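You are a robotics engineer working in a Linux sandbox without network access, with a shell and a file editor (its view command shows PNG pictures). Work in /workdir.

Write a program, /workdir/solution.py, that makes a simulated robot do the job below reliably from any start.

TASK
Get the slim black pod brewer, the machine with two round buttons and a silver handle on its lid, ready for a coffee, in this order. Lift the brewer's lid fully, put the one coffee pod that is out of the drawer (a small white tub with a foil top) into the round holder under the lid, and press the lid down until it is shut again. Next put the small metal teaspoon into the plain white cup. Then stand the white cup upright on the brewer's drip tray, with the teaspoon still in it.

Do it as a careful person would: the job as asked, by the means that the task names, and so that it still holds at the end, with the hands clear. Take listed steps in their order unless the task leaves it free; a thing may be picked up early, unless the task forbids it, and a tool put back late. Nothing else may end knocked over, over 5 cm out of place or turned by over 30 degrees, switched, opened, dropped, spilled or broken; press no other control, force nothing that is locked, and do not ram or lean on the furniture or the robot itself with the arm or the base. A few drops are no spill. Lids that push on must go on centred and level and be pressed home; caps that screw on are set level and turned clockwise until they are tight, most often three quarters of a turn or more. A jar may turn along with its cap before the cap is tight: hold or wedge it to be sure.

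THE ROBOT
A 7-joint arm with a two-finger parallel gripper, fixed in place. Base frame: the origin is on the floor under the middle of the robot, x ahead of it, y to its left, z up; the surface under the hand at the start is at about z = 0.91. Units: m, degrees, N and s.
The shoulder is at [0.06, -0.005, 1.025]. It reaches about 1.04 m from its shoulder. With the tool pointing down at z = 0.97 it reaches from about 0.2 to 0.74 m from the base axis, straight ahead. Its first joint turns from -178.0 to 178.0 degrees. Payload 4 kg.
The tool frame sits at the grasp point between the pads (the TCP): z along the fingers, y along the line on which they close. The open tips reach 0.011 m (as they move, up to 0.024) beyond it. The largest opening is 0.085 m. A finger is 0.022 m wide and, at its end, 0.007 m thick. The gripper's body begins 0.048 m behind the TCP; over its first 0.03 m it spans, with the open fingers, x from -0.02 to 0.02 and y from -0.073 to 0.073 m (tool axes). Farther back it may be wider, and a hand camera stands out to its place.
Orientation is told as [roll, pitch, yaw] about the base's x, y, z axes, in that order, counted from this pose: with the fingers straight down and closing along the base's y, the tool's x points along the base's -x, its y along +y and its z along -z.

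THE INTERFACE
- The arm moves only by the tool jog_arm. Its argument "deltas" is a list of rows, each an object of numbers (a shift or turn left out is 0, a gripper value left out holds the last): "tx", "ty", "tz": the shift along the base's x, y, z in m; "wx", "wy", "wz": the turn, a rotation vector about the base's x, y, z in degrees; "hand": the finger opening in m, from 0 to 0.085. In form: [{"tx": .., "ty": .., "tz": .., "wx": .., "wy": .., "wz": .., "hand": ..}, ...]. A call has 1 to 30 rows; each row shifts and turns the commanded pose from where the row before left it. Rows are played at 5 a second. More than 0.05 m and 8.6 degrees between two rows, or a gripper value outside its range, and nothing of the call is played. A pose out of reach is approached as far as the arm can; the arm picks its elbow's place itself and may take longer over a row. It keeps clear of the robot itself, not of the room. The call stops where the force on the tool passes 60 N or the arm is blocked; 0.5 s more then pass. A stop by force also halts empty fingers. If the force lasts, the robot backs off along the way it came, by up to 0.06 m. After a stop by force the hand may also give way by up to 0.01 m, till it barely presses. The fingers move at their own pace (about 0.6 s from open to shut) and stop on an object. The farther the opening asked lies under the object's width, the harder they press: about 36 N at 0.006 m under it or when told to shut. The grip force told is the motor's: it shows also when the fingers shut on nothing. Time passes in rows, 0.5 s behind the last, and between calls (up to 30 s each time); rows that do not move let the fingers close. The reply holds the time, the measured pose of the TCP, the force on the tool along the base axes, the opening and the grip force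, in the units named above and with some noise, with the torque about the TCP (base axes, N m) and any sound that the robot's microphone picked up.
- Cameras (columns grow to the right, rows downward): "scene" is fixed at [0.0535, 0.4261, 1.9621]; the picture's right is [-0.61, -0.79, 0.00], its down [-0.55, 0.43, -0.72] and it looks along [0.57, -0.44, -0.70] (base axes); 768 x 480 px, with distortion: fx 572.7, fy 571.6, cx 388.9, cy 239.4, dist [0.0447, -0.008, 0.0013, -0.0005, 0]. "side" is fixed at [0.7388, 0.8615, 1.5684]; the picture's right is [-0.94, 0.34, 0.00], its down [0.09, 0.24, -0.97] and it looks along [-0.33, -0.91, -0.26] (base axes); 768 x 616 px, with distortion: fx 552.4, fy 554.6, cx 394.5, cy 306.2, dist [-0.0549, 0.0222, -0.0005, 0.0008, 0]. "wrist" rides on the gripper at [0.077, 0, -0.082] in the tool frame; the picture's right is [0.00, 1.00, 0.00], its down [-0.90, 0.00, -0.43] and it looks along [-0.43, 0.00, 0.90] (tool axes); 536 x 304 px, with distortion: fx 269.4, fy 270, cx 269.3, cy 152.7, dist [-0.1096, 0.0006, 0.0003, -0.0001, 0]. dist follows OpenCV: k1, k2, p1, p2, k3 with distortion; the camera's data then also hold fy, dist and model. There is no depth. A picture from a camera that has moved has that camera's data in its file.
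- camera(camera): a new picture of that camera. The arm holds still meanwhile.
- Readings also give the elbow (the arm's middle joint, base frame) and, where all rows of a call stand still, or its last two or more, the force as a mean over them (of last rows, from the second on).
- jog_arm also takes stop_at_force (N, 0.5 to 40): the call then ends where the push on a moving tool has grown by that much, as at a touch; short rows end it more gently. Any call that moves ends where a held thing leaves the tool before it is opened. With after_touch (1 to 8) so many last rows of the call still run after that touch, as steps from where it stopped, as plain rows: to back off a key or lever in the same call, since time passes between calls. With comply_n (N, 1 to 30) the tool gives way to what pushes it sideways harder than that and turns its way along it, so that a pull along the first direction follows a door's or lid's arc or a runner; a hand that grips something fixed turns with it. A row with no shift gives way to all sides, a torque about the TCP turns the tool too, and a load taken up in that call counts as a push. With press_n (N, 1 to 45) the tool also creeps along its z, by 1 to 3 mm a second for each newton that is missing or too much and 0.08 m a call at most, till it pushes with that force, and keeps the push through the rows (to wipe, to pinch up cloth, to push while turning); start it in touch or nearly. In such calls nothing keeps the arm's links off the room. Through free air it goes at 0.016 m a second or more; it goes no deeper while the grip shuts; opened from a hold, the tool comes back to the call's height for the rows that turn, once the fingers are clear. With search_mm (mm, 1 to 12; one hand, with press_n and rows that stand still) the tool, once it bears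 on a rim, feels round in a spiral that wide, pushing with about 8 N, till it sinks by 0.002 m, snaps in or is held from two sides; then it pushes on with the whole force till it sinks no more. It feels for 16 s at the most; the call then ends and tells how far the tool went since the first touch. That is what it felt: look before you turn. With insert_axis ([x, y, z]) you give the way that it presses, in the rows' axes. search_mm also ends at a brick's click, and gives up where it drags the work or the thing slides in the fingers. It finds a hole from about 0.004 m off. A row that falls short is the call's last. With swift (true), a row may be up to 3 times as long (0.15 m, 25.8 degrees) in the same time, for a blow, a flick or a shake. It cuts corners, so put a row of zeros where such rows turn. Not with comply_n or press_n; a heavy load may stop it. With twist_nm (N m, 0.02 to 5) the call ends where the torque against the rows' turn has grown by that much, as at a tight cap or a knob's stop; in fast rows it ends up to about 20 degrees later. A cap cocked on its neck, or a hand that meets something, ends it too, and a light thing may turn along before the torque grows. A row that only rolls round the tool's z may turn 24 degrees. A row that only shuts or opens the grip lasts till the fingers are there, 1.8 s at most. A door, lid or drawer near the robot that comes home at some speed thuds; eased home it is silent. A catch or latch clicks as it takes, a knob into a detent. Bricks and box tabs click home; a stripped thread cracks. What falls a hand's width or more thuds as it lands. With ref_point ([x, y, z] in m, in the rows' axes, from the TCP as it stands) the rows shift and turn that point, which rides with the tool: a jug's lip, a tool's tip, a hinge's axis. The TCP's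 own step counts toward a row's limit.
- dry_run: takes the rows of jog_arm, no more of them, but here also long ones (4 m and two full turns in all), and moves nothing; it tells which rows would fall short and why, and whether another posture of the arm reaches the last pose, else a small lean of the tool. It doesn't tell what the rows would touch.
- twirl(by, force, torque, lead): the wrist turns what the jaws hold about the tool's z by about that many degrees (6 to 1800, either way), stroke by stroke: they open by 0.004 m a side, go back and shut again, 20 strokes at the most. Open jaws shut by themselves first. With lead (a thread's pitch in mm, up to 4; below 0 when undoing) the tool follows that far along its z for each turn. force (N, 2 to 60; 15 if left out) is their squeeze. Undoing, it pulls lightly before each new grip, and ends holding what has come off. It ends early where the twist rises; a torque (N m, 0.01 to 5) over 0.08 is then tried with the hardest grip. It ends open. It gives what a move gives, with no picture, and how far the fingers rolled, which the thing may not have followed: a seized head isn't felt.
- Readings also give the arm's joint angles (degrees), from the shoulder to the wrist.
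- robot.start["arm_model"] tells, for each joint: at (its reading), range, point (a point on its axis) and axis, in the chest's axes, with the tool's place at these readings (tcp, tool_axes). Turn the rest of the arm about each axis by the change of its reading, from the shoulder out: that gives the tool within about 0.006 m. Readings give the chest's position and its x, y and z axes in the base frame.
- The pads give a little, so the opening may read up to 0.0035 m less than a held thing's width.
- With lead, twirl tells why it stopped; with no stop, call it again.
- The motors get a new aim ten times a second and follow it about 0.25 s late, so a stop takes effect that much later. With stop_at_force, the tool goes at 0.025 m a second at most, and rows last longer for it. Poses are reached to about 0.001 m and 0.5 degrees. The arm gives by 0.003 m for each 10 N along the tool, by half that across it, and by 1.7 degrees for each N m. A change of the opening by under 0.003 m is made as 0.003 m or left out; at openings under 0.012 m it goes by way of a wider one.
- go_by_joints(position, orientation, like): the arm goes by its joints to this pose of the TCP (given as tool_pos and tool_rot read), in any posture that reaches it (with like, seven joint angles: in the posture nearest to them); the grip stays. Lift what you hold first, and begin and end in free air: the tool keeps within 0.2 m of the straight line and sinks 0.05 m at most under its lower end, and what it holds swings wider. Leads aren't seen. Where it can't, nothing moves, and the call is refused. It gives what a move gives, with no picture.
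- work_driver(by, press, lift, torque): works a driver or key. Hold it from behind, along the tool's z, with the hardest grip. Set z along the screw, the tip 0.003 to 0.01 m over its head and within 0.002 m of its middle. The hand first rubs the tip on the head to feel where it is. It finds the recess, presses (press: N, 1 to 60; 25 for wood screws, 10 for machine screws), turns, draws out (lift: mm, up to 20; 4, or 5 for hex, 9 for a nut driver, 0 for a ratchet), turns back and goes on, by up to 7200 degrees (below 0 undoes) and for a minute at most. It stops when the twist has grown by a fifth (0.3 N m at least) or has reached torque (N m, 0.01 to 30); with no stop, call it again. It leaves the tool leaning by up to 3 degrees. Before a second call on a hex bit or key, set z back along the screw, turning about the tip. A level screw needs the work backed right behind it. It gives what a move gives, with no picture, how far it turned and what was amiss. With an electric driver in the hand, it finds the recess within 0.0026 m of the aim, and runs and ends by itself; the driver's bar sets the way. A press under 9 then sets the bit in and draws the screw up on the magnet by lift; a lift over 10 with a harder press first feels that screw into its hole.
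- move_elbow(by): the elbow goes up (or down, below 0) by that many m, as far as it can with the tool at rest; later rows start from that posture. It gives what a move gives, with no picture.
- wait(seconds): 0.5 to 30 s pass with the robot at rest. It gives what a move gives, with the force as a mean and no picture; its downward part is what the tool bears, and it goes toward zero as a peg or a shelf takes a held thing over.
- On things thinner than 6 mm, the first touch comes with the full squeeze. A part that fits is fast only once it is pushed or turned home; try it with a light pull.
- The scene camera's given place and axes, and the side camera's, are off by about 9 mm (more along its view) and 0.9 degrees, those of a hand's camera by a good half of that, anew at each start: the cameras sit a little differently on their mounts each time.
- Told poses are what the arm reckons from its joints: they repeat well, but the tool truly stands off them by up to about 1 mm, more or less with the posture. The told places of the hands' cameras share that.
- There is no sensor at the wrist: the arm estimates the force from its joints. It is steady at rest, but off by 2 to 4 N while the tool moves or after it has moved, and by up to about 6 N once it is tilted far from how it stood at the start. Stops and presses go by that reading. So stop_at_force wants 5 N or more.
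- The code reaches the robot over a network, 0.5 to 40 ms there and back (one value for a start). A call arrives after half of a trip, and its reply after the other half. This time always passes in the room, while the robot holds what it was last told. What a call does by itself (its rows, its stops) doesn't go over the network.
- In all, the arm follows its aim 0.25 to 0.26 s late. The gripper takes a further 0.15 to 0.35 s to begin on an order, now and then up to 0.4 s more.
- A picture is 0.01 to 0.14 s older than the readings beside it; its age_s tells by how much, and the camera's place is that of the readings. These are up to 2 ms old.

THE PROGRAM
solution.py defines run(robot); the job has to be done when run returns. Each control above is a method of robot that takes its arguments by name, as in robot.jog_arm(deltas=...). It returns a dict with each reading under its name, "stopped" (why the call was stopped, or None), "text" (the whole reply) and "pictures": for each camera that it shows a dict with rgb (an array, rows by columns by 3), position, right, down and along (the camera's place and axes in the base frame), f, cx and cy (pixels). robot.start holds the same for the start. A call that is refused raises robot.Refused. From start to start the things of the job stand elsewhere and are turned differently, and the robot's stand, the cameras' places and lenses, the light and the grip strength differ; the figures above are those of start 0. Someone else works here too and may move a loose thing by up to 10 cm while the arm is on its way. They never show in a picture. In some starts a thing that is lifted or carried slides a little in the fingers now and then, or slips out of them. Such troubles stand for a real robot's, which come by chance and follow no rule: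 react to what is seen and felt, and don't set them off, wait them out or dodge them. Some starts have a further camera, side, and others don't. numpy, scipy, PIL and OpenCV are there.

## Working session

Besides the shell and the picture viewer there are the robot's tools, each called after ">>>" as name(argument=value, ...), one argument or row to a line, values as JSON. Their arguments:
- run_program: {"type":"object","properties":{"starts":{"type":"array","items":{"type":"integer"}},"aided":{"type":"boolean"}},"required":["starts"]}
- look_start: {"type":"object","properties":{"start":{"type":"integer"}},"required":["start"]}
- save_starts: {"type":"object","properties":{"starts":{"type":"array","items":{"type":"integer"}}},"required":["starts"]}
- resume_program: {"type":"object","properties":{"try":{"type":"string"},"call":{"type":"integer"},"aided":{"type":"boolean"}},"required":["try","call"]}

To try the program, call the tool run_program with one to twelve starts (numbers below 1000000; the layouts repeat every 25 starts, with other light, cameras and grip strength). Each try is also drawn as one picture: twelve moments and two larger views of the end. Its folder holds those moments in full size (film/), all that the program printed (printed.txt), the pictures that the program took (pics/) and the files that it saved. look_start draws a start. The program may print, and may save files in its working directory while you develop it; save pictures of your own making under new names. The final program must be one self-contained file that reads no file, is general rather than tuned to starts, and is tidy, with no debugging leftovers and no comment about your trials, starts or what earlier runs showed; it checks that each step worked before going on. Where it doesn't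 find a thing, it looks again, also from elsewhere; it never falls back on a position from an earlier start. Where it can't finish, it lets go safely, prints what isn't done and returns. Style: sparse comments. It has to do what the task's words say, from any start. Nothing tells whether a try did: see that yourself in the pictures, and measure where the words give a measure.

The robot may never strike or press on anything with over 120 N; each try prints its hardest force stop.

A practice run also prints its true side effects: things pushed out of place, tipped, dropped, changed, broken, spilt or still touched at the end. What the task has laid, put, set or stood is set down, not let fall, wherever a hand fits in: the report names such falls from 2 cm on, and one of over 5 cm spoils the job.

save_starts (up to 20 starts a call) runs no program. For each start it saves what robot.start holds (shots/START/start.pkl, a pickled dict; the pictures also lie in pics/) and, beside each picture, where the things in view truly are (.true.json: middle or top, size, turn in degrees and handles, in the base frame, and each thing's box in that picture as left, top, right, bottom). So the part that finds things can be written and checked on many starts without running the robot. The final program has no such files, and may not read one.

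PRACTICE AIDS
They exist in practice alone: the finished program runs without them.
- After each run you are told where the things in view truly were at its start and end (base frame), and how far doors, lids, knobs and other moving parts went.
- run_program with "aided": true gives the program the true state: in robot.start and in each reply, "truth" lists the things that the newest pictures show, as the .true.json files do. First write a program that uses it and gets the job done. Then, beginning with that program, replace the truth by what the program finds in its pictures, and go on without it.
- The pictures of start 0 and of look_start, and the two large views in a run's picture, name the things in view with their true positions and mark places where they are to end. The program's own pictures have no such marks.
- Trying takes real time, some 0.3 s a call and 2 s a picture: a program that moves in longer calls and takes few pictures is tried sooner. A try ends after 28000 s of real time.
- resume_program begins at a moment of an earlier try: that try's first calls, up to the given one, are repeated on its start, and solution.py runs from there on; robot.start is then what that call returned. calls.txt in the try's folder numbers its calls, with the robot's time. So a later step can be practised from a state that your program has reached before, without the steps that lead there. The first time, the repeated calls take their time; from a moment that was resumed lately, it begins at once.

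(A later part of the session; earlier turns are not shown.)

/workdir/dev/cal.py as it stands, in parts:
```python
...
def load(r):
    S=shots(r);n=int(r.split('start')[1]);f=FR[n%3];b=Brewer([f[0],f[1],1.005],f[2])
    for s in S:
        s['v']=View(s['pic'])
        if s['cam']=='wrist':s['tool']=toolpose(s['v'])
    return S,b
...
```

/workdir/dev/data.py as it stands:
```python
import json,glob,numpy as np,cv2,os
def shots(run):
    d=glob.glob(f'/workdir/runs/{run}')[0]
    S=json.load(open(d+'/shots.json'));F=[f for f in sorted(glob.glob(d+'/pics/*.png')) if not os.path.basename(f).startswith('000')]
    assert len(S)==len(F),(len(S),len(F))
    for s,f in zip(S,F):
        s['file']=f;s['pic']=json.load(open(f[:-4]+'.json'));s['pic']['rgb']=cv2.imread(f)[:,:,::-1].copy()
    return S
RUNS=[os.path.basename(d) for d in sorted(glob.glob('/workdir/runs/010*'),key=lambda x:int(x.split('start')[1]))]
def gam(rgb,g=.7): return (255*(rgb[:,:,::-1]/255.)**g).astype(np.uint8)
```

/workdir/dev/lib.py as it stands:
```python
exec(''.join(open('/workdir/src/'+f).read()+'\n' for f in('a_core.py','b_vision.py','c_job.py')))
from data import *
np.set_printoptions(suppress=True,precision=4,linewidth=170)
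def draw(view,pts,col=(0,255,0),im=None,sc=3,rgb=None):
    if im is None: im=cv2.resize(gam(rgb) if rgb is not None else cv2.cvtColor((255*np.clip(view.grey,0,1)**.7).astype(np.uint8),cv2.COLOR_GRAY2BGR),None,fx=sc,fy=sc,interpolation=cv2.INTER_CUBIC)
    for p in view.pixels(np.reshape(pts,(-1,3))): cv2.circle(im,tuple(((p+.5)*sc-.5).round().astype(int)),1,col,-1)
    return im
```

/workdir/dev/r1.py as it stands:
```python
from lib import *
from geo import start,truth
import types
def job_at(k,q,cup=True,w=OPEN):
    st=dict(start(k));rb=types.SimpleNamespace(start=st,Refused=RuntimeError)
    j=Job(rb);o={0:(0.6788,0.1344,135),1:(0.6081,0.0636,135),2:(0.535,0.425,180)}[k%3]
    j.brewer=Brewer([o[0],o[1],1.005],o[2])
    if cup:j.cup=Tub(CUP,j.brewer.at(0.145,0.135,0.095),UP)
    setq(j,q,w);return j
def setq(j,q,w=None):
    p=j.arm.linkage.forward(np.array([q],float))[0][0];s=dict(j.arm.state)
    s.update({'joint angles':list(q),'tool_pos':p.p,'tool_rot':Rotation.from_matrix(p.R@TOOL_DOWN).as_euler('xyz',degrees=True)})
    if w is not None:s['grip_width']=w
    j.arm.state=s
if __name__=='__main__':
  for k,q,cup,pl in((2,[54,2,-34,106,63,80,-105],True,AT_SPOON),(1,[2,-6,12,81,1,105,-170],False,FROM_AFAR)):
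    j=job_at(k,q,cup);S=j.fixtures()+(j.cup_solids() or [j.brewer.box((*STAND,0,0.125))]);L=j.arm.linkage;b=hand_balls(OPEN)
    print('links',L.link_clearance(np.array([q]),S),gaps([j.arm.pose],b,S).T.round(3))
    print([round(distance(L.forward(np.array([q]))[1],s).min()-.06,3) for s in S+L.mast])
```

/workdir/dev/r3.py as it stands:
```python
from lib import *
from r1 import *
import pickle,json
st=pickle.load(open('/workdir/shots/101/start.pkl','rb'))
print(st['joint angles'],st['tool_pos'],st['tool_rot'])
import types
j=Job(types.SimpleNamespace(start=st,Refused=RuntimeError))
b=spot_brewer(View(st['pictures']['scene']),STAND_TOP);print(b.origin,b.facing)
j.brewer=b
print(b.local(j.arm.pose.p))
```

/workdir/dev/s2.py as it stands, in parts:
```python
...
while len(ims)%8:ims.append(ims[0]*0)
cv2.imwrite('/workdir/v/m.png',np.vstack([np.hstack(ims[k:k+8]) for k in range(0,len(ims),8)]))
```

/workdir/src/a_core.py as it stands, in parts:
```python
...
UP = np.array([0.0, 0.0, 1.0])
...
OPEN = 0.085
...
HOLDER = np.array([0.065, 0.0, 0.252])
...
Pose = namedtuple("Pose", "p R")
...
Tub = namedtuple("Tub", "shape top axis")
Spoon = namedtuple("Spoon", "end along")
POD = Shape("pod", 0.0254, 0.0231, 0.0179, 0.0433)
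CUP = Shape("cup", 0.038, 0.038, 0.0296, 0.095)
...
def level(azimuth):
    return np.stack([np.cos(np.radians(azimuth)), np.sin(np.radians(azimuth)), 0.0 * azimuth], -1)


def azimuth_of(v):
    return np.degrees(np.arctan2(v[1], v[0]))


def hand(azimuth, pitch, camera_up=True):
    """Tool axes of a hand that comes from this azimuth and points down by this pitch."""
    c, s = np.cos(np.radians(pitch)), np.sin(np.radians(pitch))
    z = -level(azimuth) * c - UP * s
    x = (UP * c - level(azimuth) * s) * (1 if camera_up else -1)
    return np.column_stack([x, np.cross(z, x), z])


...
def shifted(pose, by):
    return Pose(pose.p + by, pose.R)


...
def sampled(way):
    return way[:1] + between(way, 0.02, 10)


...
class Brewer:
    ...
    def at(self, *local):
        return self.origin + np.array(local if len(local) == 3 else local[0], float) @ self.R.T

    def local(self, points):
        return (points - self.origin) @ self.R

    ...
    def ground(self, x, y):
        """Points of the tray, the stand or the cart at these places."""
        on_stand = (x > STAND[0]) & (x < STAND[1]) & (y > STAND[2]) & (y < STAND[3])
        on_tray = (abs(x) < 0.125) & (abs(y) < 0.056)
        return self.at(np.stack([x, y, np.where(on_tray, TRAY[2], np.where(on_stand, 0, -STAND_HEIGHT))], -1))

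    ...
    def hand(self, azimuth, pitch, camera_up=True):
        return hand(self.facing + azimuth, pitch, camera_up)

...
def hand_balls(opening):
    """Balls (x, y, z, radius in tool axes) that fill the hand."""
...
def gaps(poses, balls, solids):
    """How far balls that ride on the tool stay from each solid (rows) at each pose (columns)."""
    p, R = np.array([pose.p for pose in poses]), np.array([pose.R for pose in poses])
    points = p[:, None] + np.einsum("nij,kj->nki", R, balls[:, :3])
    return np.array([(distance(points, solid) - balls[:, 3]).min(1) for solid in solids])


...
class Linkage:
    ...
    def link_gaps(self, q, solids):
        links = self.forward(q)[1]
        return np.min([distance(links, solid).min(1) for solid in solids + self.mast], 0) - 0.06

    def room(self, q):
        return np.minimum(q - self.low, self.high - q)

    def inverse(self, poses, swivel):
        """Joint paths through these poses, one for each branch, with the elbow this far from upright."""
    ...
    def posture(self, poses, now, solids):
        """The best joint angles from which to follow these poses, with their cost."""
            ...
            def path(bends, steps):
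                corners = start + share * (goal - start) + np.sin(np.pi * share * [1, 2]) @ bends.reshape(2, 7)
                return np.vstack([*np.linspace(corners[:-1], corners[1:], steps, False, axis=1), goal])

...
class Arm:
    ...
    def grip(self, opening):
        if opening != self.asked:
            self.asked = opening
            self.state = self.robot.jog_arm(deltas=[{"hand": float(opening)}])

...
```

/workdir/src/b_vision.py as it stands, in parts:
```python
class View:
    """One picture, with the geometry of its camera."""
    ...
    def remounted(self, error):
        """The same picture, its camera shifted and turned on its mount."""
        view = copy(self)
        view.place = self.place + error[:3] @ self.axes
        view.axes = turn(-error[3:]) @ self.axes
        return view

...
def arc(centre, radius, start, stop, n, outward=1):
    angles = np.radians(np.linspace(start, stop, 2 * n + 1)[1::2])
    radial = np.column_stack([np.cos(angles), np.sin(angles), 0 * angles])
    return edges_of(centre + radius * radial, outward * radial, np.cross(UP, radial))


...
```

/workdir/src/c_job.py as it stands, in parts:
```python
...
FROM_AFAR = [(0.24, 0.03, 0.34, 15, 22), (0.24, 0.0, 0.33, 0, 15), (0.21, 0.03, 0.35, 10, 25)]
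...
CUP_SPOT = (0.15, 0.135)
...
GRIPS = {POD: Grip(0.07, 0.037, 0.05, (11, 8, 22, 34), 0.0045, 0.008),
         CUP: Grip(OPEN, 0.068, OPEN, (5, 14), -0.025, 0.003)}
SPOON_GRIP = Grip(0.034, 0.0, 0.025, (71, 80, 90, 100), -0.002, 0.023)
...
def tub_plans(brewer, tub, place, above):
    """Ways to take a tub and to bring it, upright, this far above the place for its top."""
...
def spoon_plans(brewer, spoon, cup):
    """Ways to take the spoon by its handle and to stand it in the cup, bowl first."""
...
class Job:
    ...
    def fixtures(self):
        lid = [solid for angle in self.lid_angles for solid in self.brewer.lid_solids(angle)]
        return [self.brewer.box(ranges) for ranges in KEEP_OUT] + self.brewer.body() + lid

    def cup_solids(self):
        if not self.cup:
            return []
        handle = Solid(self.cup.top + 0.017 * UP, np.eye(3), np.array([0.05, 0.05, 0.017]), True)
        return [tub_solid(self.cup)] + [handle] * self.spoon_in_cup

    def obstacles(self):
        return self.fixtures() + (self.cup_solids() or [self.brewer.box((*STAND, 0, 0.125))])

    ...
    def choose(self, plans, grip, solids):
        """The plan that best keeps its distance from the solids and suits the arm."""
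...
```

```bash
cd /workdir/dev && cat >> r3.py <<'E'
x,_,z=b.local(j.arm.pose.p)
goal=shifted(j.arm.pose,b.R@[0.12-x,.05,.21-z])
L=j.arm.linkage
q0=j.arm.joints
best=min([q for s in range(-60,61,5) for q in L.inverse([goal],s)],key=lambda q:abs(q[0]-q0).sum())[0]
print(best);setq(j,best)
S=j.obstacles()
print(gaps([j.arm.pose],hand_balls(OPEN),S).T.round(3), L.link_gaps(best[None],S))
for pl in FROM_AFAR:
    pose=Pose(b.at(*pl[:3]),b.hand(*pl[3:]))
    print(pl,gaps([pose],hand_balls(OPEN),j.fixtures()).min(),L.posture([pose],best,S), L.inverse([pose],15)[:1], np.linalg.norm(pose.p-L.wrist*pose.R[:,2]-L.shoulder))
    for s in (15,0,30,-15,45,-30,-45):
        for q in L.inverse([pose],s)[:2]: print('   ',s,q.round(),L.room(q).min().round(),L.link_gaps(q,S).round(3))
print(L.low,L.high,L.upper,L.fore,L.wrist)
E
python r3.py
```

```text
[-6.9, 17.5, 17.5, 70.7, -5.2, 92.5, -156.6] [0.4778, -0.1398, 1.1293] [0.0, 0.0, 0.0]
[0.5838 0.0537 1.005 ] 134.93758804035994
[-0.0621  0.2117  0.1243]
[ -10.3038   -6.254    -0.       81.2126    0.      105.0413 -169.6962]
[[0.204 0.286 0.266 0.262 0.185 0.211 0.051 0.115 0.187 0.289 0.376 0.247 0.199 0.171 0.215 0.165 0.181 0.218 0.152 0.173 0.178 0.085]] [-0.0026]
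(0.24, 0.03, 0.34, 15, 22) 0.10999673978335177 (inf, None) [array([[127.2787,  10.5774,  63.1298,  80.9805,  58.8477,  96.4545, -88.1305]])] 0.5633916755383449
    15 [[127.  11.  63.  81.  59.  96. -88.]] 21.0 [-0.026]
    15 [[ 127.   11.   63.   81. -121.  -96.   92.]] 21.0 [-0.026]
    0 [[ 76.   6.   0.  81.  68. 106. -93.]] 11.0 [0.012]
    0 [[  76.    6.    0.   81. -112. -106.   87.]] 11.0 [0.012]
    30 [[136.  19.  85.  81.  49.  88. -82.]] 29.0 [-0.023]
    30 [[ 136.   19.   85.   81. -131.  -88.   98.]] 29.0 [-0.023]
    -15 [[ 25.  11. -63.  81.  77. 117. -97.]] 0.0 [0.057]
    -15 [[  25.   11.  -63.   81. -103. -117.   83.]] 0.0 [0.057]
    45 [[136.  27.  97.  81.  38.  80. -74.]] 37.0 [-0.071]
    45 [[ 136.   27.   97.   81. -142.  -80.  106.]] 33.0 [-0.071]
    -30 [[ 16.  19. -85.  81.  86. 128. -99.]] -11.0 [0.1]
    -30 [[  16.   19.  -85.   81.  -94. -128.   81.]] -11.0 [0.1]
    -45 [[ 16.  27. -97.  81.  96. 139. -98.]] -22.0 [0.118]
    -45 [[  16.   27.  -97.   81.  -84. -139.   82.]] -22.0 [0.118]
(0.24, 0.0, 0.33, 0, 15) 0.10395958511005095 (inf, None) [array([[ 91.7261,  22.0292,  31.6822,  70.9212,  63.006 , 106.4531, -94.4546]])] 0.6020151493571998
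    15 [[ 92.  22.  32.  71.  63. 106. -94.]] 11.0 [0.009]
    15 [[  92.   22.   32.   71. -117. -106.   86.]] 11.0 [0.009]
    0 [[ 72.  20.  -0.  71.  73. 116. -98.]] 1.0 [0.039]
    0 [[  72.   20.   -0.   71. -107. -116.   82.]] 1.0 [0.039]
    30 [[104.  27.  56.  71.  53.  98. -89.]] 19.0 [0.013]
    30 [[ 104.   27.   56.   71. -127.  -98.   91.]] 19.0 [0.013]
    -15 [[  52.   22.  -32.   71.   83.  125. -101.]] -8.0 [0.088]
    -15 [[  52.   22.  -32.   71.  -97. -125.   79.]] -8.0 [0.088]
    45 [[111.  34.  75.  71.  42.  91. -82.]] 26.0 [0.001]
    45 [[ 111.   34.   75.   71. -138.  -91.   98.]] 26.0 [0.001]
    -30 [[  39.   27.  -56.   71.   94.  135. -101.]] -18.0 [0.126]
    -30 [[  39.   27.  -56.   71.  -86. -135.   79.]] -18.0 [0.126]
    -45 [[ 33.  34. -75.  71. 107. 145. -98.]] -28.0 [0.099]
    -45 [[  33.   34.  -75.   71.  -73. -145.   82.]] -28.0 [0.099]
(0.21, 0.03, 0.35, 10, 25) 0.09927254834973573 (inf, None) [array([[113.7453,  11.1441,  56.1148,  74.7731,  56.4373,  97.9056, -83.8875]])] 0.5877300669454635
    15 [[114.  11.  56.  75.  56.  98. -84.]] 19.0 [-0.023]
    15 [[ 114.   11.   56.   75. -124.  -98.   96.]] 19.0 [-0.023]
    0 [[ 70.   7.  -0.  75.  66. 107. -89.]] 10.0 [0.019]
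    0 [[  70.    7.   -0.   75. -114. -107.   91.]] 10.0 [0.019]
    30 [[125.  18.  80.  75.  46.  90. -77.]] 27.0 [-0.021]
    30 [[ 125.   18.   80.   75. -134.  -90.  103.]] 27.0 [-0.021]
    -15 [[ 26.  11. -56.  75.  76. 117. -93.]] 0.0 [0.068]
    -15 [[  26.   11.  -56.   75. -104. -117.   87.]] 0.0 [0.068]
    45 [[126.  26.  94.  75.  35.  83. -69.]] 34.0 [-0.049]
    45 [[ 126.   26.   94.   75. -145.  -83.  111.]] 30.0 [-0.049]
    -30 [[ 15.  18. -80.  75.  86. 127. -95.]] -10.0 [0.11]
    -30 [[  15.   18.  -80.   75.  -94. -127.   85.]] -10.0 [0.11]
    -45 [[ 14.  26. -94.  75.  97. 137. -94.]] -20.0 [0.121]
    -45 [[  14.   26.  -94.   75.  -83. -137.   86.]] -20.0 [0.121]
[-175. -126. -175.    2. -175. -117. -175.] [175. 126. 175. 145. 175. 117. 175.] 0.42076227254828824 0.3144584233249285 0.3095001292406838
```

```bash
cd /workdir && cat > dev/m3.py <<'E'
import sys,glob,cv2,numpy as np,os
from data import gam
F=sorted(f for f in glob.glob(f'/workdir/runs/{sys.argv[1]}/pics/*wrist.png'))
lo,hi=int(sys.argv[2]),int(sys.argv[3]);sc=float(sys.argv[4]) if len(sys.argv)>4 else .75
ims=[]
for f in F:
    n=int(os.path.basename(f)[:3])
    if lo<=n<=hi:
        im=cv2.resize(gam(cv2.imread(f)[:,:,::-1]),None,fx=sc,fy=sc,interpolation=cv2.INTER_AREA);cv2.putText(im,str(n),(4,14),0,.5,(0,255,0),1);ims.append(im)
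c=max(1,int(1650/ims[0].shape[1]))
while len(ims)%c: ims.append(ims[0]*0)
cv2.imwrite('/workdir/v/m.png',np.vstack([np.hstack(ims[k:k+c]) for k in range(0,len(ims),c)]))
E
ls runs/017_start103/pics/*.png | xargs -n1 basename | tr '\n' ' '; cd dev; python m3.py 017_start103 55 125; grep -n -i -B2 -A2 "short" ../runs/017_start102/calls.txt | head; sed -n 40,70p ../runs/017_start102/calls.txt | tr '\n' ';'
```

```text
000_scene.png 000_side.png 000_wrist.png 001_scene.png 006_wrist.png 007_wrist.png 009_wrist.png 012_wrist.png 014_wrist.png 020_wrist.png 022_wrist.png 025_wrist.png 028_wrist.png 031_wrist.png 042_wrist.png 067_wrist.png 070_wrist.png 072_wrist.png 074_wrist.png 076_wrist.png 080_wrist.png 083_wrist.png 091_wrist.png 093_wrist.png 096_wrist.png 098_wrist.png 100_wrist.png 102_wrist.png 105_wrist.png 107_wrist.png 109_wrist.png 113_wrist.png 115_wrist.png 124_wrist.png 126_wrist.png 128_wrist.png 130_wrist.png 133_wrist.png 135_wrist.png 137_wrist.png 139_wrist.png 141_wrist.png 145_wrist.png 147_wrist.png 155_wrist.png 157_wrist.png 160_wrist.png 162_wrist.png 164_wrist.png 166_wrist.png 168_wrist.png 170_wrist.png 173_wrist.png 176_wrist.png 179_wrist.png 186_wrist.png 189_wrist.png 191_wrist.png 193_wrist.png 195_wrist.png 197_wrist.png 199_wrist.png 201_wrist.png 204_wrist.png 207_wrist.png 209_wrist.png 214_wrist.png 216_wrist.png 218_wrist.png 220_wrist.png 222_wrist.png 224_wrist.png 227_wrist.png 229_wrist.png 231_wrist.png 234_wrist.png 237_wrist.png 239_wrist.png 244_wrist.png 255_wrist.png 257_wrist.png 261_wrist.png 263_wrist.png 265_wrist.png 273_wrist.png 275_wrist.png 277_wrist.png 279_wrist.png 40 66.5 s jog_arm;41 67.2 s jog_arm;42 68.5 s jog_arm;43 69.7 s jog_arm;44 71.0 s jog_arm;45 71.0 s camera;46 72.6 s jog_arm;47 76.1 s go_by_joints;48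 79.4 s go_by_joints;49 82.6 s go_by_joints;50 85.2 s go_by_joints;51 89.3 s jog_arm;52 90.6 s jog_arm;53 94.1 s go_by_joints;54 97.2 s go_by_joints;55 100.2 s go_by_joints;56 102.5 s go_by_joints;57 103.4 s jog_arm;58 105.5 s jog_arm;59 108.8 s jog_arm;60 109.8 s jog_arm;61 110.8 s jog_arm;62 112.7 s go_by_joints;63 113.6 s jog_arm;64 115.1 s jog_arm;65 115.1 s camera;66 117.2 s jog_arm;67 117.2 s camera;68 118.6 s jog_arm;69 118.6 s camera;70 120.3 s jog_arm;
```

View /workdir/v/m.png

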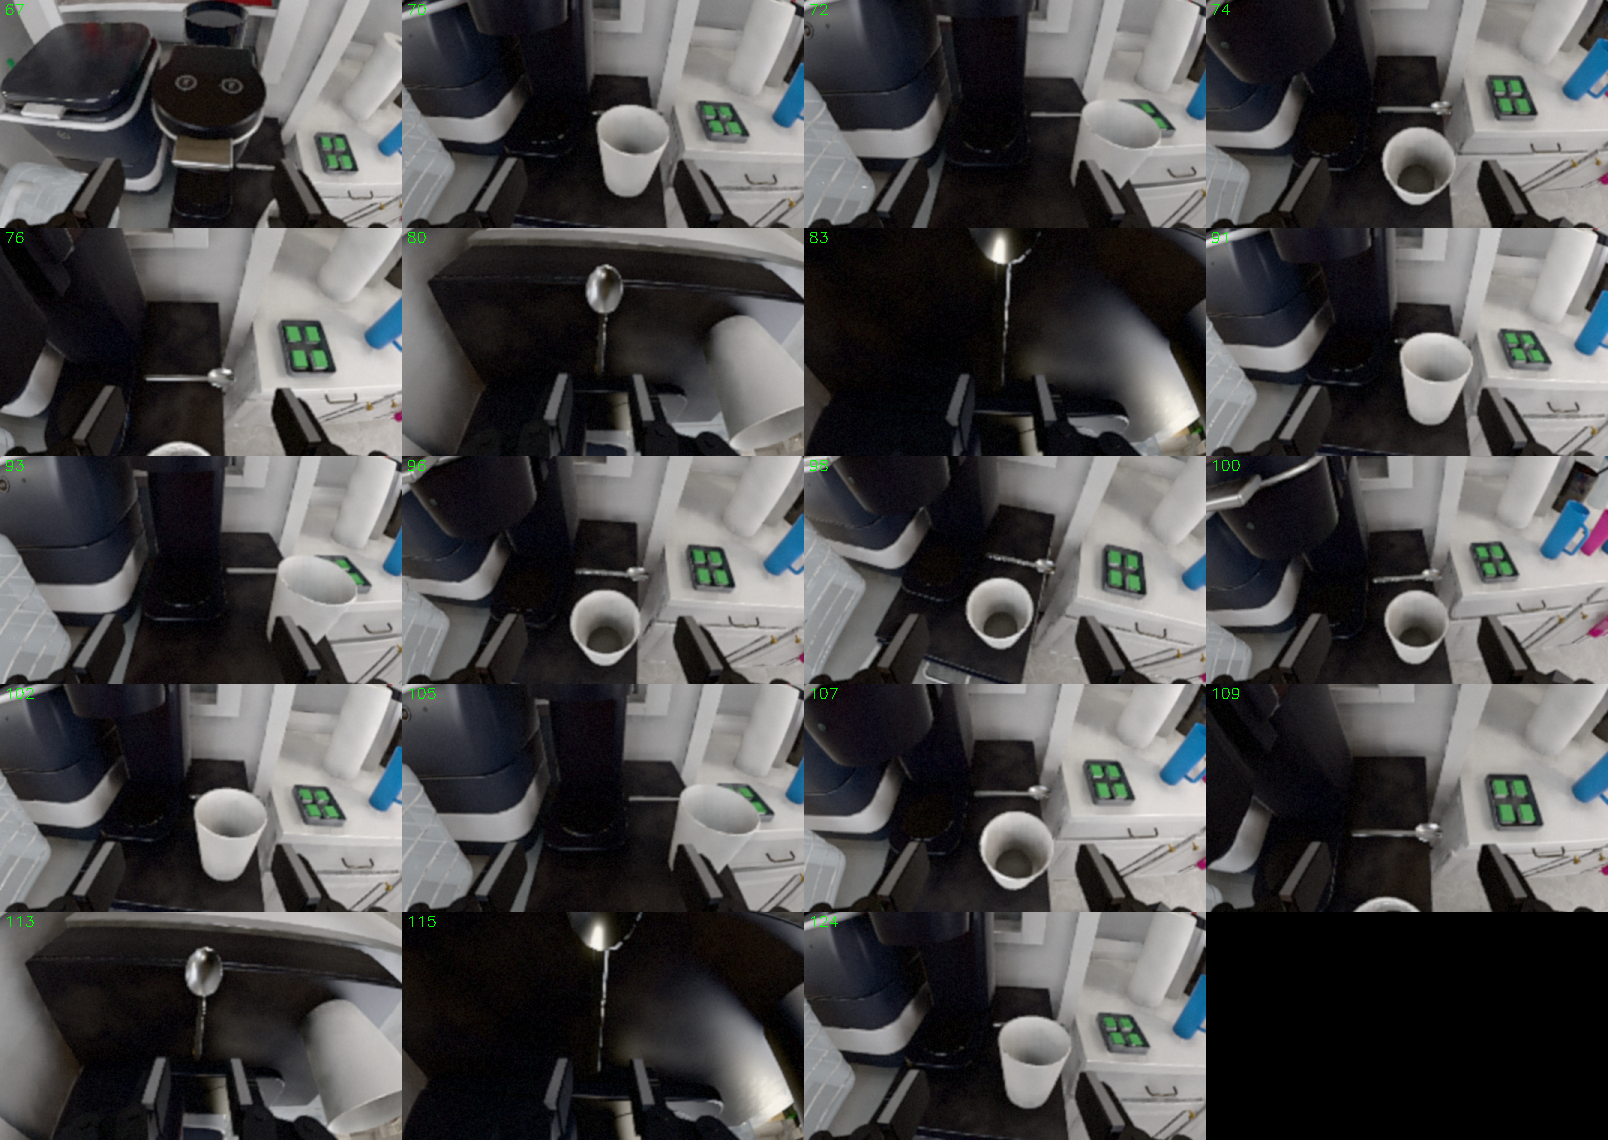

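```bash
cd /workdir/dev && cat > p5.py <<'E'
from lib import *
from r1 import *
import time,sys
Q={0:[40,30,0,70,60,100,-100],1:[50,20,0,80,60,100,-100],2:[54,2,-34,106,63,80,-105]}
def tr(j,plans,grip,sol):
    B=j.brewer
    try:
        p=j.choose(plans,grip,sol);z=p.fetch[1].R[:,2]@B.R
        g=np.minimum(gaps(sampled(p.fetch),hand_balls(grip.wide),sol).min(1),gaps(sampled(p.carry),hand_balls(grip.tight+.006),sol).min(1))
        return '%4.0f/%-3.0f%3.0f'%(azimuth_of(-z),np.degrees(np.arcsin(-z[2])),g.min()*1000)
    except Failed as e: return '    ---    '
what=sys.argv[1]
for n in map(int,sys.argv[2]):
    j=job_at(n,Q[n]);B=j.brewer;print('layout',n);t0=time.time()
    if what=='pod':
        j.lid_angles=[80];ys=(-.035,-.015,0,.015,.035,.08,.12)
        print('     ',*['%11.3f'%y for y in ys])
        for x in (.026,.03,.05,.09,.115,.165,.19):
            print('%.3f'%x,*[tr(j,tub_plans(B,Tub(POD,B.ground(np.array(x),np.array(y))+POD.height*UP,UP),HOLDER+.009*UP,.05),GRIPS[POD],j.fixtures()+j.cup_solids()) if np.hypot(x-.145,y-.135)>.062 else ' '*11 for y in ys],flush=True)
    if what=='cup':
        ys=(.0,.04,.07,.098,.115,.135,.16)
        print('     ',*['%11.3f'%y for y in ys])
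        for x in (.045,.06,.088,.12,.15,.17,.19):
            print('%.3f'%x,*[tr(j,tub_plans(B,Tub(CUP,B.at(x,y,.095),UP),np.array([*CUP_SPOT,.095]),.0245),GRIPS[CUP],j.fixtures()) if y>.09 or x>.16 else ' '*11 for y in ys],flush=True)
    if what=='spoon':
        c=[(y,a) for y in (.127,.145) for a in (90,70,110)]+[(.135,-90),(.11,0),(.11,180)]
        print('      ',*['%6.3f/%-4d'%x for x in c])
        for x in (-.085,-.065,-.045,-.01,.015,.05,.08,.095):
            print('%6.3f'%x,*[tr(j,spoon_plans(B,Spoon(B.at(x,y,.002)-.0675*level(B.facing+a),level(B.facing+a)),j.cup),SPOON_GRIP,j.fixtures()+j.cup_solids()) for y,a in c],flush=True)
    print(time.time()-t0)
E
(python p5.py pod 012 > /tmp/a.txt &  python p5.py cup 012 > /tmp/b.txt; python p5.py spoon 012 >/tmp/c.txt; wait); cat /tmp/a.txt /tmp/b.txt /tmp/c.txt
```

```text
layout 0
           -0.035      -0.015       0.000       0.015       0.035       0.080       0.120
0.026     ---         ---         ---         ---         ---         ---         ---    
0.030     ---         ---        5/11   3  -10/11   3  -10/11   3     ---         ---    
0.050     ---         ---        5/11  13  -10/8   12  -10/8    6     ---         ---    
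0.090   20/11   6    5/11  14    5/11  14  -10/11  14  -10/11   1     ---                
0.115    5/11  14    5/11  14    5/11  14  -10/11  14  -10/11   4     ---                
0.165    5/11  14    5/11  14    5/11  14    5/11  14    5/11  14                        
0.190    5/11  14    5/11  14    5/11  14    5/11  14    5/11  14  -10/11   6            
22.741026639938354
layout 1
           -0.035      -0.015       0.000       0.015       0.035       0.080       0.120
0.026     ---         ---         ---         ---         ---         ---         ---    
0.030     ---         ---        5/11   3  -10/11   3  -10/11   3     ---         ---    
0.050     ---         ---        5/11  13  -10/8   12  -10/8    6     ---         ---    
0.090   20/11   6    5/11  14    5/11  14  -10/11  14  -10/11   1     ---                
0.115    5/11  14    5/11  14    5/11  14  -10/11  14  -25/34  12     ---                
0.165    5/11  14    5/11  14    5/11  14    5/11  14    5/11  14                        
0.190    5/11  14    5/11  14    5/11  14    5/11  14    5/11  14  -10/11   6            
24.67567276954651
layout 2
           -0.035      -0.015       0.000       0.015       0.035       0.080       0.120
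0.026     ---         ---         ---         ---         ---         ---         ---    
0.030     ---         ---        5/11   3  -10/11   3  -10/11   3     ---         ---    
0.050     ---         ---        5/11  13  -10/8   12  -10/8    6     ---         ---    
0.090   20/11   6    5/11  14    5/11  14  -10/11  14  -10/11   1     ---                
0.115    5/11  14    5/11  14    5/11  14  -10/11  14  -25/34  12     ---                
0.165    5/11  14    5/11  14    5/11  14    5/11  14    5/11  14                        
0.190    5/11  14    5/11  14    5/11  14    5/11  14    5/11  14  -25/11  12            
27.668839693069458
layout 0
            0.000       0.040       0.070       0.098       0.115       0.135       0.160
0.045                                        5/14  30    5/5   13    5/5   13    5/5   13
0.060                                        5/14  30    5/5   13    5/5   13    5/5   13
0.088                                        5/14  30    5/5   13    5/5   13    5/5   13
0.120                                        5/5   14    5/5   14    5/5   14    5/5   14
0.150                                        5/5   31    5/5   31    5/5   31    5/5   31
0.170    5/5   48    5/5   48   20/5   43    5/5   48    5/5   48    5/5   48    5/5   48
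0.190    5/5   50    5/5   50    5/5   50    5/5   50    5/5   50    5/5   50    5/5   50
7.163667678833008
layout 1
            0.000       0.040       0.070       0.098       0.115       0.135       0.160
0.045                                        5/14  30    5/14  30  -10/14  30  -10/14  30
0.060                                        5/14  30    5/14  30  -10/14  30  -10/14  30
0.088                                        5/14  30    5/14  30  -10/14  30  -10/14  30
0.120                                        5/14  32    5/14  32    5/14  32  -10/14  31
0.150                                        5/5   31    5/14  46    5/5   31  -10/14  45
0.170    5/14  53    5/14  58    5/14  58    5/14  58    5/14  59    5/5   48    5/5   48
0.190    5/14  59    5/14  59    5/14  59    5/14  59    5/14  59    5/5   50    5/5   50
15.311338663101196
layout 2
            0.000       0.040       0.070       0.098       0.115       0.135       0.160
0.045                                        5/14  30    5/14  30    5/14  30  -10/14  30
0.060                                        5/14  30    5/14  30    5/14  30  -10/14  30
0.088                                        5/14  30    5/14  30    5/14  30  -10/14  30
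0.120                                        5/14  32    5/14  32    5/14  32  -10/14  31
0.150                                        5/14  46    5/14  46    5/14  46    5/14  46
0.170    5/14  53    5/14  58    5/14  58    5/14  58    5/14  59    5/14  59    5/14  59
0.190    5/14  59    5/14  59    5/14  59    5/14  59    5/14  59    5/14  59  -10/14  59
22.647274494171143
layout 0
        0.127/90    0.127/70    0.127/110   0.145/90    0.145/70    0.145/110   0.135/-90   0.110/0     0.110/180 
-0.085     ---         ---         ---         ---         ---         ---         ---         ---         ---    
-0.065     ---         ---         ---         ---         ---         ---         ---         ---         ---    
-0.045     ---         ---         ---         ---         ---         ---         ---         ---         ---    
-0.010     ---       70/71   2     ---       90/71  13   70/71  13     ---       90/80  13     ---         ---    
 0.015   90/71   2   70/71   2  110/71   9   90/71  13   70/71  13  110/71  13  -90/90  12     ---         ---    
 0.050     ---       70/71   5     ---         ---       70/71   6     ---      -90/90  12     ---         ---    
 0.080     ---         ---         ---         ---         ---         ---         ---         ---         ---    
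 0.095     ---         ---         ---         ---         ---         ---         ---         ---         ---    
37.52391695976257
layout 1
        0.127/90    0.127/70    0.127/110   0.145/90    0.145/70    0.145/110   0.135/-90   0.110/0     0.110/180 
-0.085     ---         ---         ---         ---         ---         ---         ---         ---         ---    
-0.065     ---         ---         ---         ---         ---         ---         ---         ---         ---    
-0.045     ---         ---         ---         ---         ---         ---         ---         ---         ---    
-0.010     ---       70/71   2     ---       90/71  13   70/71  13     ---       90/80  13     ---         ---    
 0.015   90/71   2   70/71   2  110/71   9   90/71  13   70/71  13  110/71  13  -90/90  12     ---         ---    
 0.050     ---       70/71   5     ---         ---       70/71   6     ---      -90/90  12     ---         ---    
 0.080     ---         ---         ---         ---         ---         ---         ---         ---         ---    
 0.095     ---         ---         ---         ---         ---         ---         ---         ---         ---    
39.989501953125
layout 2
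        0.127/90    0.127/70    0.127/110   0.145/90    0.145/70    0.145/110   0.135/-90   0.110/0     0.110/180 
-0.085     ---         ---         ---         ---         ---         ---         ---         ---         ---    
-0.065     ---         ---         ---         ---         ---         ---         ---         ---         ---    
-0.045     ---         ---         ---         ---         ---         ---         ---         ---         ---    
-0.010     ---       70/71   2     ---       90/71  13   70/71  13     ---       90/80  13     ---         ---    
 0.015   90/71   2   70/71   2  110/71   9   90/71  13   70/71  13  110/71  13  -90/90  12     ---         ---    
 0.050     ---       70/71   5     ---         ---       70/71   6     ---      -90/90  12     ---         ---    
 0.080     ---         ---         ---         ---         ---         ---         ---         ---         ---    
 0.095     ---         ---         ---         ---         ---         ---         ---         ---         ---    
41.92272758483887
```

```bash
cd /workdir/dev && cat > g9.py <<'E'
from lib import *
import glob,json
B=Brewer([0.535,0.425,1.005],180);seen={}
for k in (2,5,8,11,14,17,20,21,22,23,24,27):
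    for f in glob.glob(f'/workdir/shots/{k}/pics/*.true.json'):
        d=json.load(open(f));d=d if isinstance(d,list) else d.get('things',d)
        for t in d:
            c=t.get('centre') or t.get('top')
            if c is None: continue
            seen[(t['name'],tuple(np.round(c,2)))]=t
for (n,c),t in sorted(seen.items(),key=lambda x:x[0][0]):
    l=B.local(np.array(t.get('centre') or t.get('top')))
    if abs(l[1])<.5 and l[2]<.62: print(n,l.round(3),t.get('size'),t.get('yaw'))
E
python g9.py; ls /workdir/v | head -50
```

```text
brewer lid [0.052 0.    0.267] None None
brewer tank [-0.078 -0.     0.245] [0.096, 0.096, 0.09] -90.0
brewer's drip tray [0.068 0.    0.017] [0.11, 0.1] 180.0
coffee cup [0.145 0.135 0.048] [0.076, 0.074, 0.095] 180.0
dark roast pod [0.09  0.    0.038] [0.043, 0.041, 0.044] -180.0
decaf pod [ 0.165  0.133 -0.055] [0.043, 0.041, 0.044] -100.0
dishwasher tablet [-0.055  0.353 -0.083] [0.036, 0.026, 0.017] -180.0
dishwasher tablet [-0.055  0.397 -0.083] [0.036, 0.026, 0.017] -180.0
dishwasher tablet [-0.115  0.353 -0.083] [0.036, 0.026, 0.017] -180.0
dishwasher tablet [-0.115  0.397 -0.083] [0.036, 0.026, 0.017] -180.0
hazelnut pod [ 0.165  0.063 -0.055] [0.043, 0.041, 0.044] -140.0
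large cup button [0.07  0.022 0.281] None None
pod brewer [0.    0.    0.126] [0.115, 0.265, 0.252] -90.0
pod drawer [ 0.1    0.063 -0.066] None None
pod stand [ 0.04   0.062 -0.043] [0.245, 0.35, 0.085] -90.0
tablet tray [-0.085  0.375 -0.083] [0.13, 0.1, 0.025] -180.0
teaspoon [0.015 0.135 0.002] [0.018, 0.135, 0.005] -180.0
a.png
b.png
m.png
```

View /workdir/runs/017_start106/film.png

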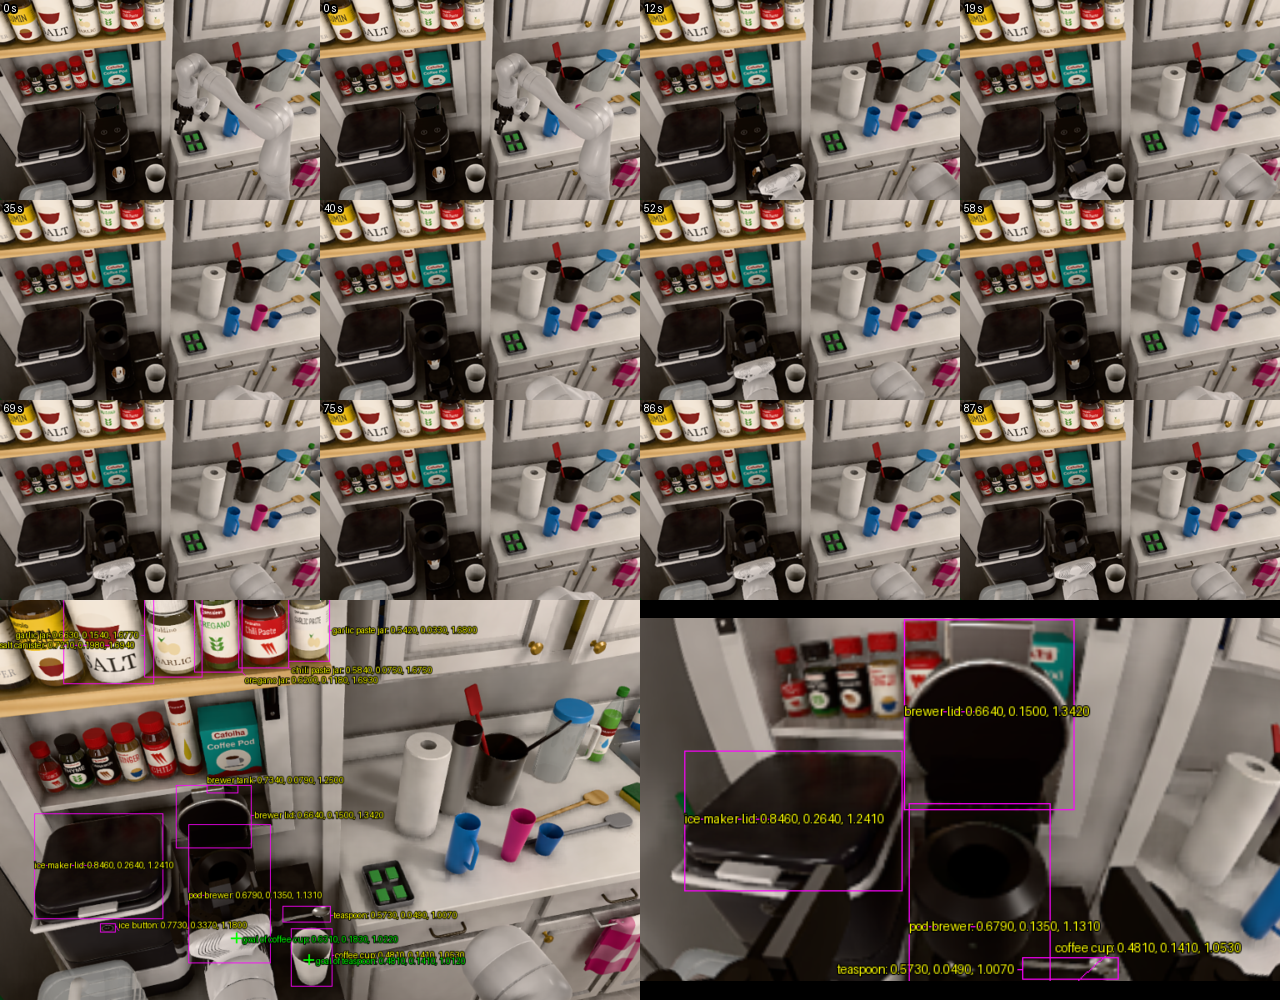

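```bash
cd /workdir && grep -l "ice maker" -r shots runs --include=*.json --include=*.txt | head; python - <<'E'
import json,glob
seen={}
for f in glob.glob('/workdir/shots/*/pics/*.true.json'):
    d=json.load(open(f));d=d if isinstance(d,list) else d.get('things',d)
    for t in d: seen[t['name']]=(f,t)
print(sorted(seen))
for n in seen:
    if 'ice' in n or 'jug' in n: print(seen[n])
E
ls dev
```

```text
['blue tumbler', 'brewer lid', 'brewer tank', "brewer's drip tray", 'coffee cup', 'coffee pod box', 'dark roast pod', 'decaf pod', 'dishwasher tablet', 'hazelnut pod', 'large cup button', 'pod brewer', 'pod drawer', 'pod stand', 'tablet tray', 'teaspoon']
cal.py
cal2.py
cal3.py
data.py
dist.py
e1.py
e2.py
e3.py
e4.py
e5.py
ed.py
fake.py
g9.py
geo.py
h1.py
h2.py
h3.py
h4.py
h5.py
joint.pkl
kin.py
lib.py
lib_old.py
m1.py
m2.py
m3.pkl
m3.py
mont.py
mount.pkl
p1.py
p2.py
p3.py
p4.py
p5.py
r1.py
r2.py
r3.py
s1.py
s2.py
show.py
solution_v1.py
spoons.pkl
summ.py
swiv.py
t1.py
t2.py
t3.py
t4.py
t5.py
t6.py
t7.py
t8.py
t9.py
tab.py
xlib.py
```

```bash
cd /workdir/dev && cat > g10.py <<'E'
from lib import *
import sys
S=shots('016_start12');B=Brewer([0.6788,0.1344,1.005],135)
def rr(u0,u1,v0,v1,r,z):
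    pts=[arc(np.array([cu,cv,z]),r,a,a+90,10)[0] for cu,cv,a in((u1-r,v1-r,0),(u0+r,v1-r,90),(u0+r,v0+r,180),(u1-r,v0+r,270))]
    P=np.vstack(pts);return np.vstack([np.linspace(a,b,max(2,int(np.linalg.norm(a-b)/.01)),False) for a,b in zip(P,np.roll(P,-1,0))])
ims=[]
for i in map(int,sys.argv[1].split(',')):
    s=S[i];v=View(s['pic']).remounted(np.array(S[-1]['mount']))
    im=None
    for z,c in((-.085,(0,255,0)),(.075,(0,255,255)),(.215,(0,0,255))):
        im=draw(v,B.at(rr(-.14,.08,-.335,-.085,.05,z)),c,im,1.5,s['pic']['rgb'])
    ims.append(im)
cv2.imwrite('/workdir/v/a.png',np.vstack([np.hstack(ims[k:k+2]) for k in range(0,len(ims),2)]))
print([(i,s['tag']) for i,s in enumerate(S)])
E
python g10.py 1,3,5,7,8,9
```

```text
[(0, 'find_brewer'), (1, 'looks_from'), (2, 'g'), (3, 'g'), (4, 'g'), (5, 'g'), (6, 'looks_from'), (7, 'looks_from'), (8, 'looks_from'), (9, 'see_again'), (10, 'see_again'), (11, 'see_again'), (12, 'see_again'), (13, 'looks_from'), (14, 'looks_from'), (15, 'looks_from'), (16, 'looks_from'), (17, 'looks_from'), (18, 'looks_from'), (19, 'see_again'), (20, 'see_again'), (21, 'see_again'), (22, 'looks_from'), (23, 'looks_from'), (24, 'looks_from'), (25, 'see_again'), (26, 'see_again'), (27, 'looks_from'), (28, 'looks_from'), (29, 'looks_from')]
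```

View /workdir/v/a.png

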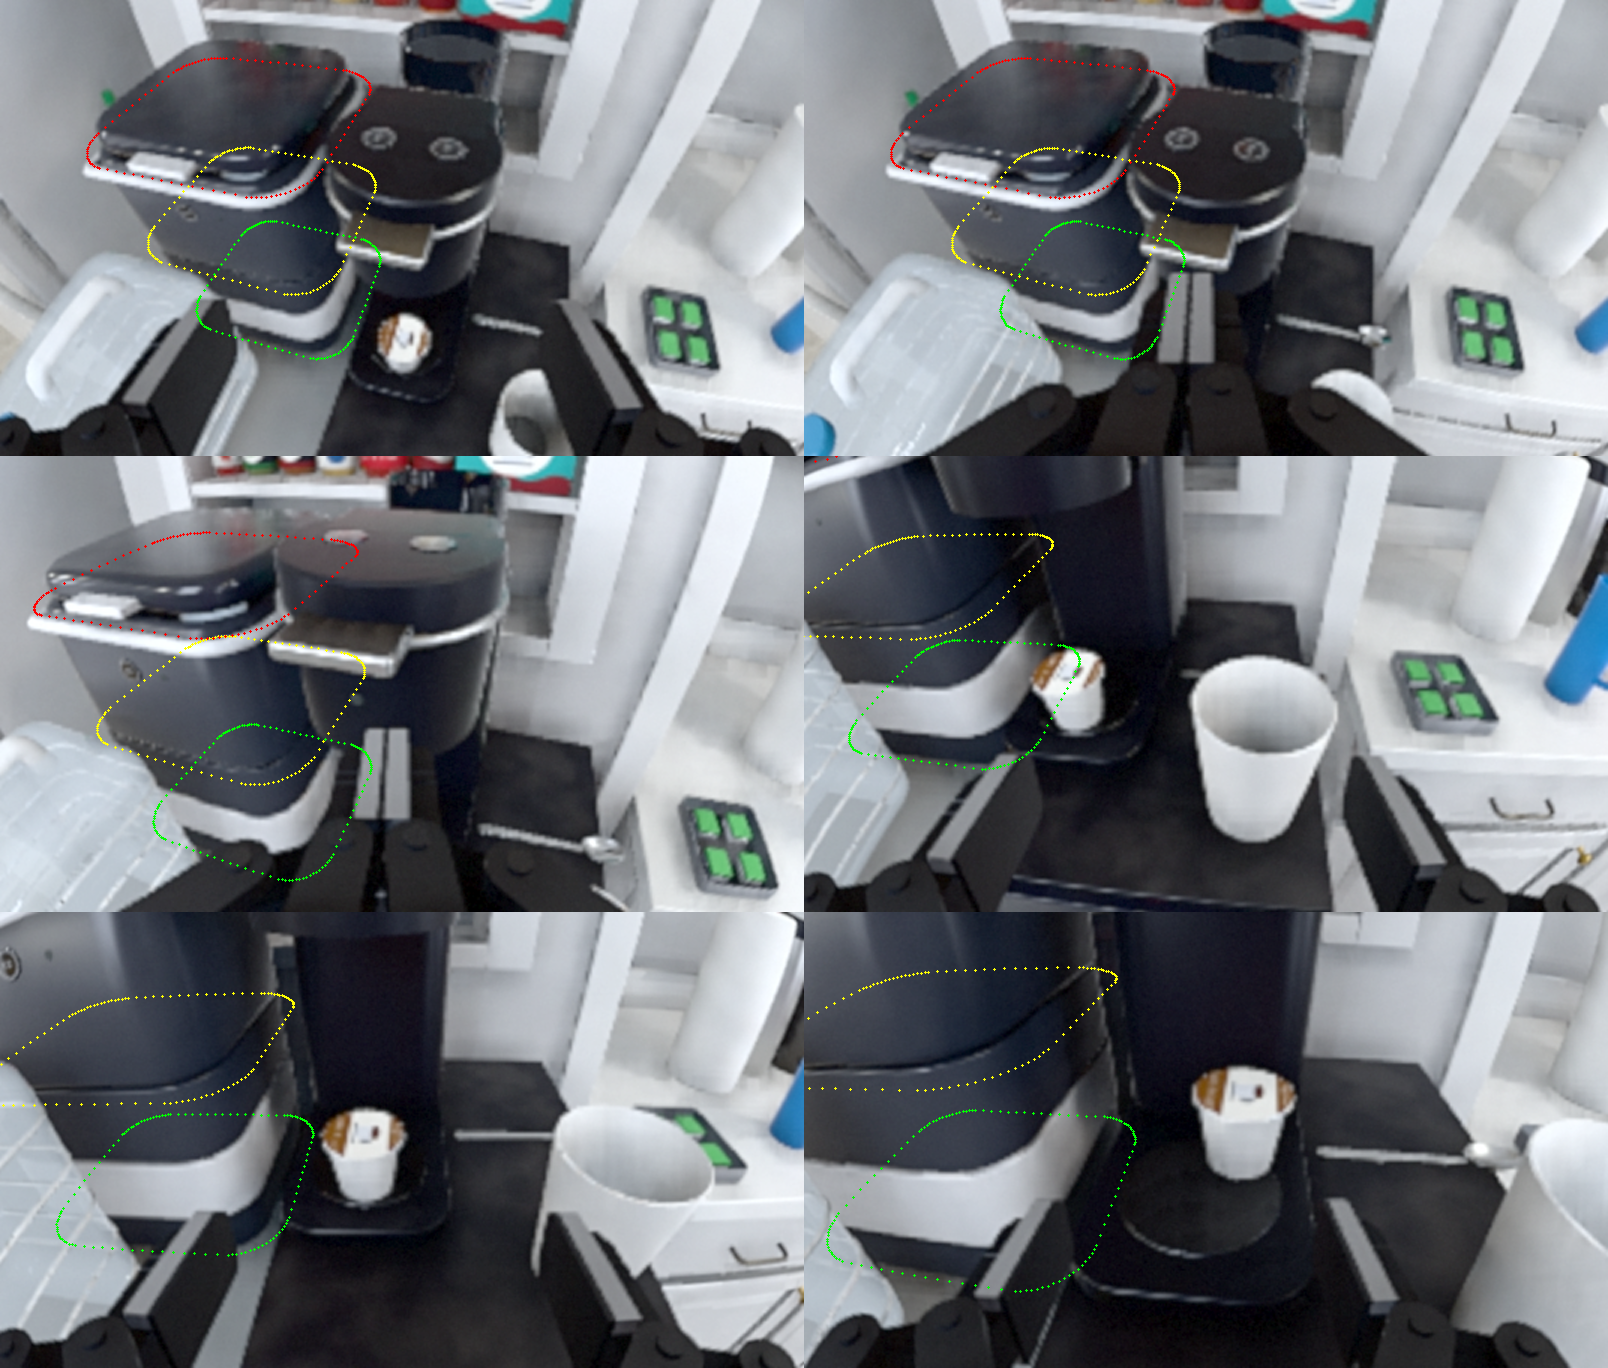

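```bash
cd /workdir/dev && cat > p6.py <<'E'
from lib import *
from r1 import *
from collections import Counter
Q={0:[40,30,0,70,60,100,-100],1:[50,20,0,80,60,100,-100],2:[54,2,-34,106,63,80,-105]}
def why(j,plans,grip,sol):
    wide,tight=hand_balls(grip.wide),hand_balls(grip.tight+.006);C=Counter()
    for p in plans:
        for name,way,b in(('fetch',sampled(p.fetch),wide),('carry',sampled(p.carry),tight),('load',sampled(p.carry),p.load),('place',p.place,tight)):
            g=gaps(way,b,sol).min(1)
            if g.min()<.001: C[name,int(g.argmin())]+=1;break
        else: C['posture' if j.arm.linkage.posture(sampled(p.fetch+p.carry+p.place),j.arm.joints,sol)[1] is None else 'ok']+=1
    return dict(C)
if __name__=='__main__':
  for n in (0,2):
    j=job_at(n,Q[n]);B=j.brewer
    for x,y,a in((-.085,.135,90),(-.06,.135,90),(-.045,.145,90),(-.01,.127,90),(.015,.135,90),(.05,.135,90),(.08,.135,90),(.015,.11,0),(.015,.14,0),(.015,.14,180)):
        print(n,x,y,a,why(j,spoon_plans(B,Spoon(B.at(x,y,.002)-.0675*level(B.facing+a),level(B.facing+a)),j.cup),SPOON_GRIP,j.fixtures()+j.cup_solids()))
E
python p6.py
```

```text
0 -0.085 0.135 90 {('fetch', 5): 20, ('fetch', 12): 150, ('fetch', 8): 50, ('fetch', 13): 20}
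0 -0.06 0.135 90 {'posture': 10, ('fetch', 12): 190, ('place', 21): 10, ('fetch', 8): 10, ('fetch', 13): 20}
0 -0.045 0.145 90 {'posture': 20, ('place', 21): 10, ('fetch', 12): 170, ('carry', 8): 10, ('fetch', 13): 30}
0 -0.01 0.127 90 {('fetch', 12): 160, ('place', 21): 10, ('fetch', 13): 70}
0 0.015 0.135 90 {'posture': 6, 'ok': 4, ('fetch', 12): 90, ('place', 21): 20, ('fetch', 13): 120}
0 0.05 0.135 90 {('fetch', 21): 70, ('fetch', 13): 30, ('carry', 15): 10, ('fetch', 15): 40, ('fetch', 18): 90}
0 0.08 0.135 90 {('fetch', 21): 120, ('fetch', 15): 40, ('fetch', 18): 80}
0 0.015 0.11 0 {('fetch', 12): 220, ('fetch', 8): 20}
0 0.015 0.14 0 {'posture': 82, 'ok': 38, ('fetch', 21): 10, ('place', 21): 50, ('fetch', 8): 60}
0 0.015 0.14 180 {('fetch', 8): 100, 'posture': 20, 'ok': 60, ('place', 21): 60}
2 -0.085 0.135 90 {('fetch', 5): 20, ('fetch', 12): 150, ('fetch', 8): 50, ('fetch', 13): 20}
2 -0.06 0.135 90 {'posture': 10, ('fetch', 12): 190, ('place', 21): 10, ('fetch', 8): 10, ('fetch', 13): 20}
2 -0.045 0.145 90 {'posture': 20, ('place', 21): 10, ('fetch', 12): 170, ('carry', 8): 10, ('fetch', 13): 30}
2 -0.01 0.127 90 {('fetch', 12): 160, ('place', 21): 10, ('fetch', 13): 70}
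2 0.015 0.135 90 {'posture': 8, 'ok': 2, ('fetch', 12): 100, ('place', 21): 20, ('fetch', 13): 110}
2 0.05 0.135 90 {('fetch', 21): 70, ('fetch', 13): 30, ('carry', 15): 10, ('fetch', 15): 40, ('fetch', 18): 90}
2 0.08 0.135 90 {('fetch', 21): 120, ('fetch', 15): 40, ('fetch', 18): 80}
2 0.015 0.11 0 {('fetch', 12): 220, ('fetch', 8): 20}
2 0.015 0.14 0 {'posture': 86, ('fetch', 21): 10, 'ok': 34, ('place', 21): 50, ('fetch', 8): 60}
2 0.015 0.14 180 {('fetch', 8): 100, 'posture': 20, 'ok': 60, ('place', 21): 60}
```

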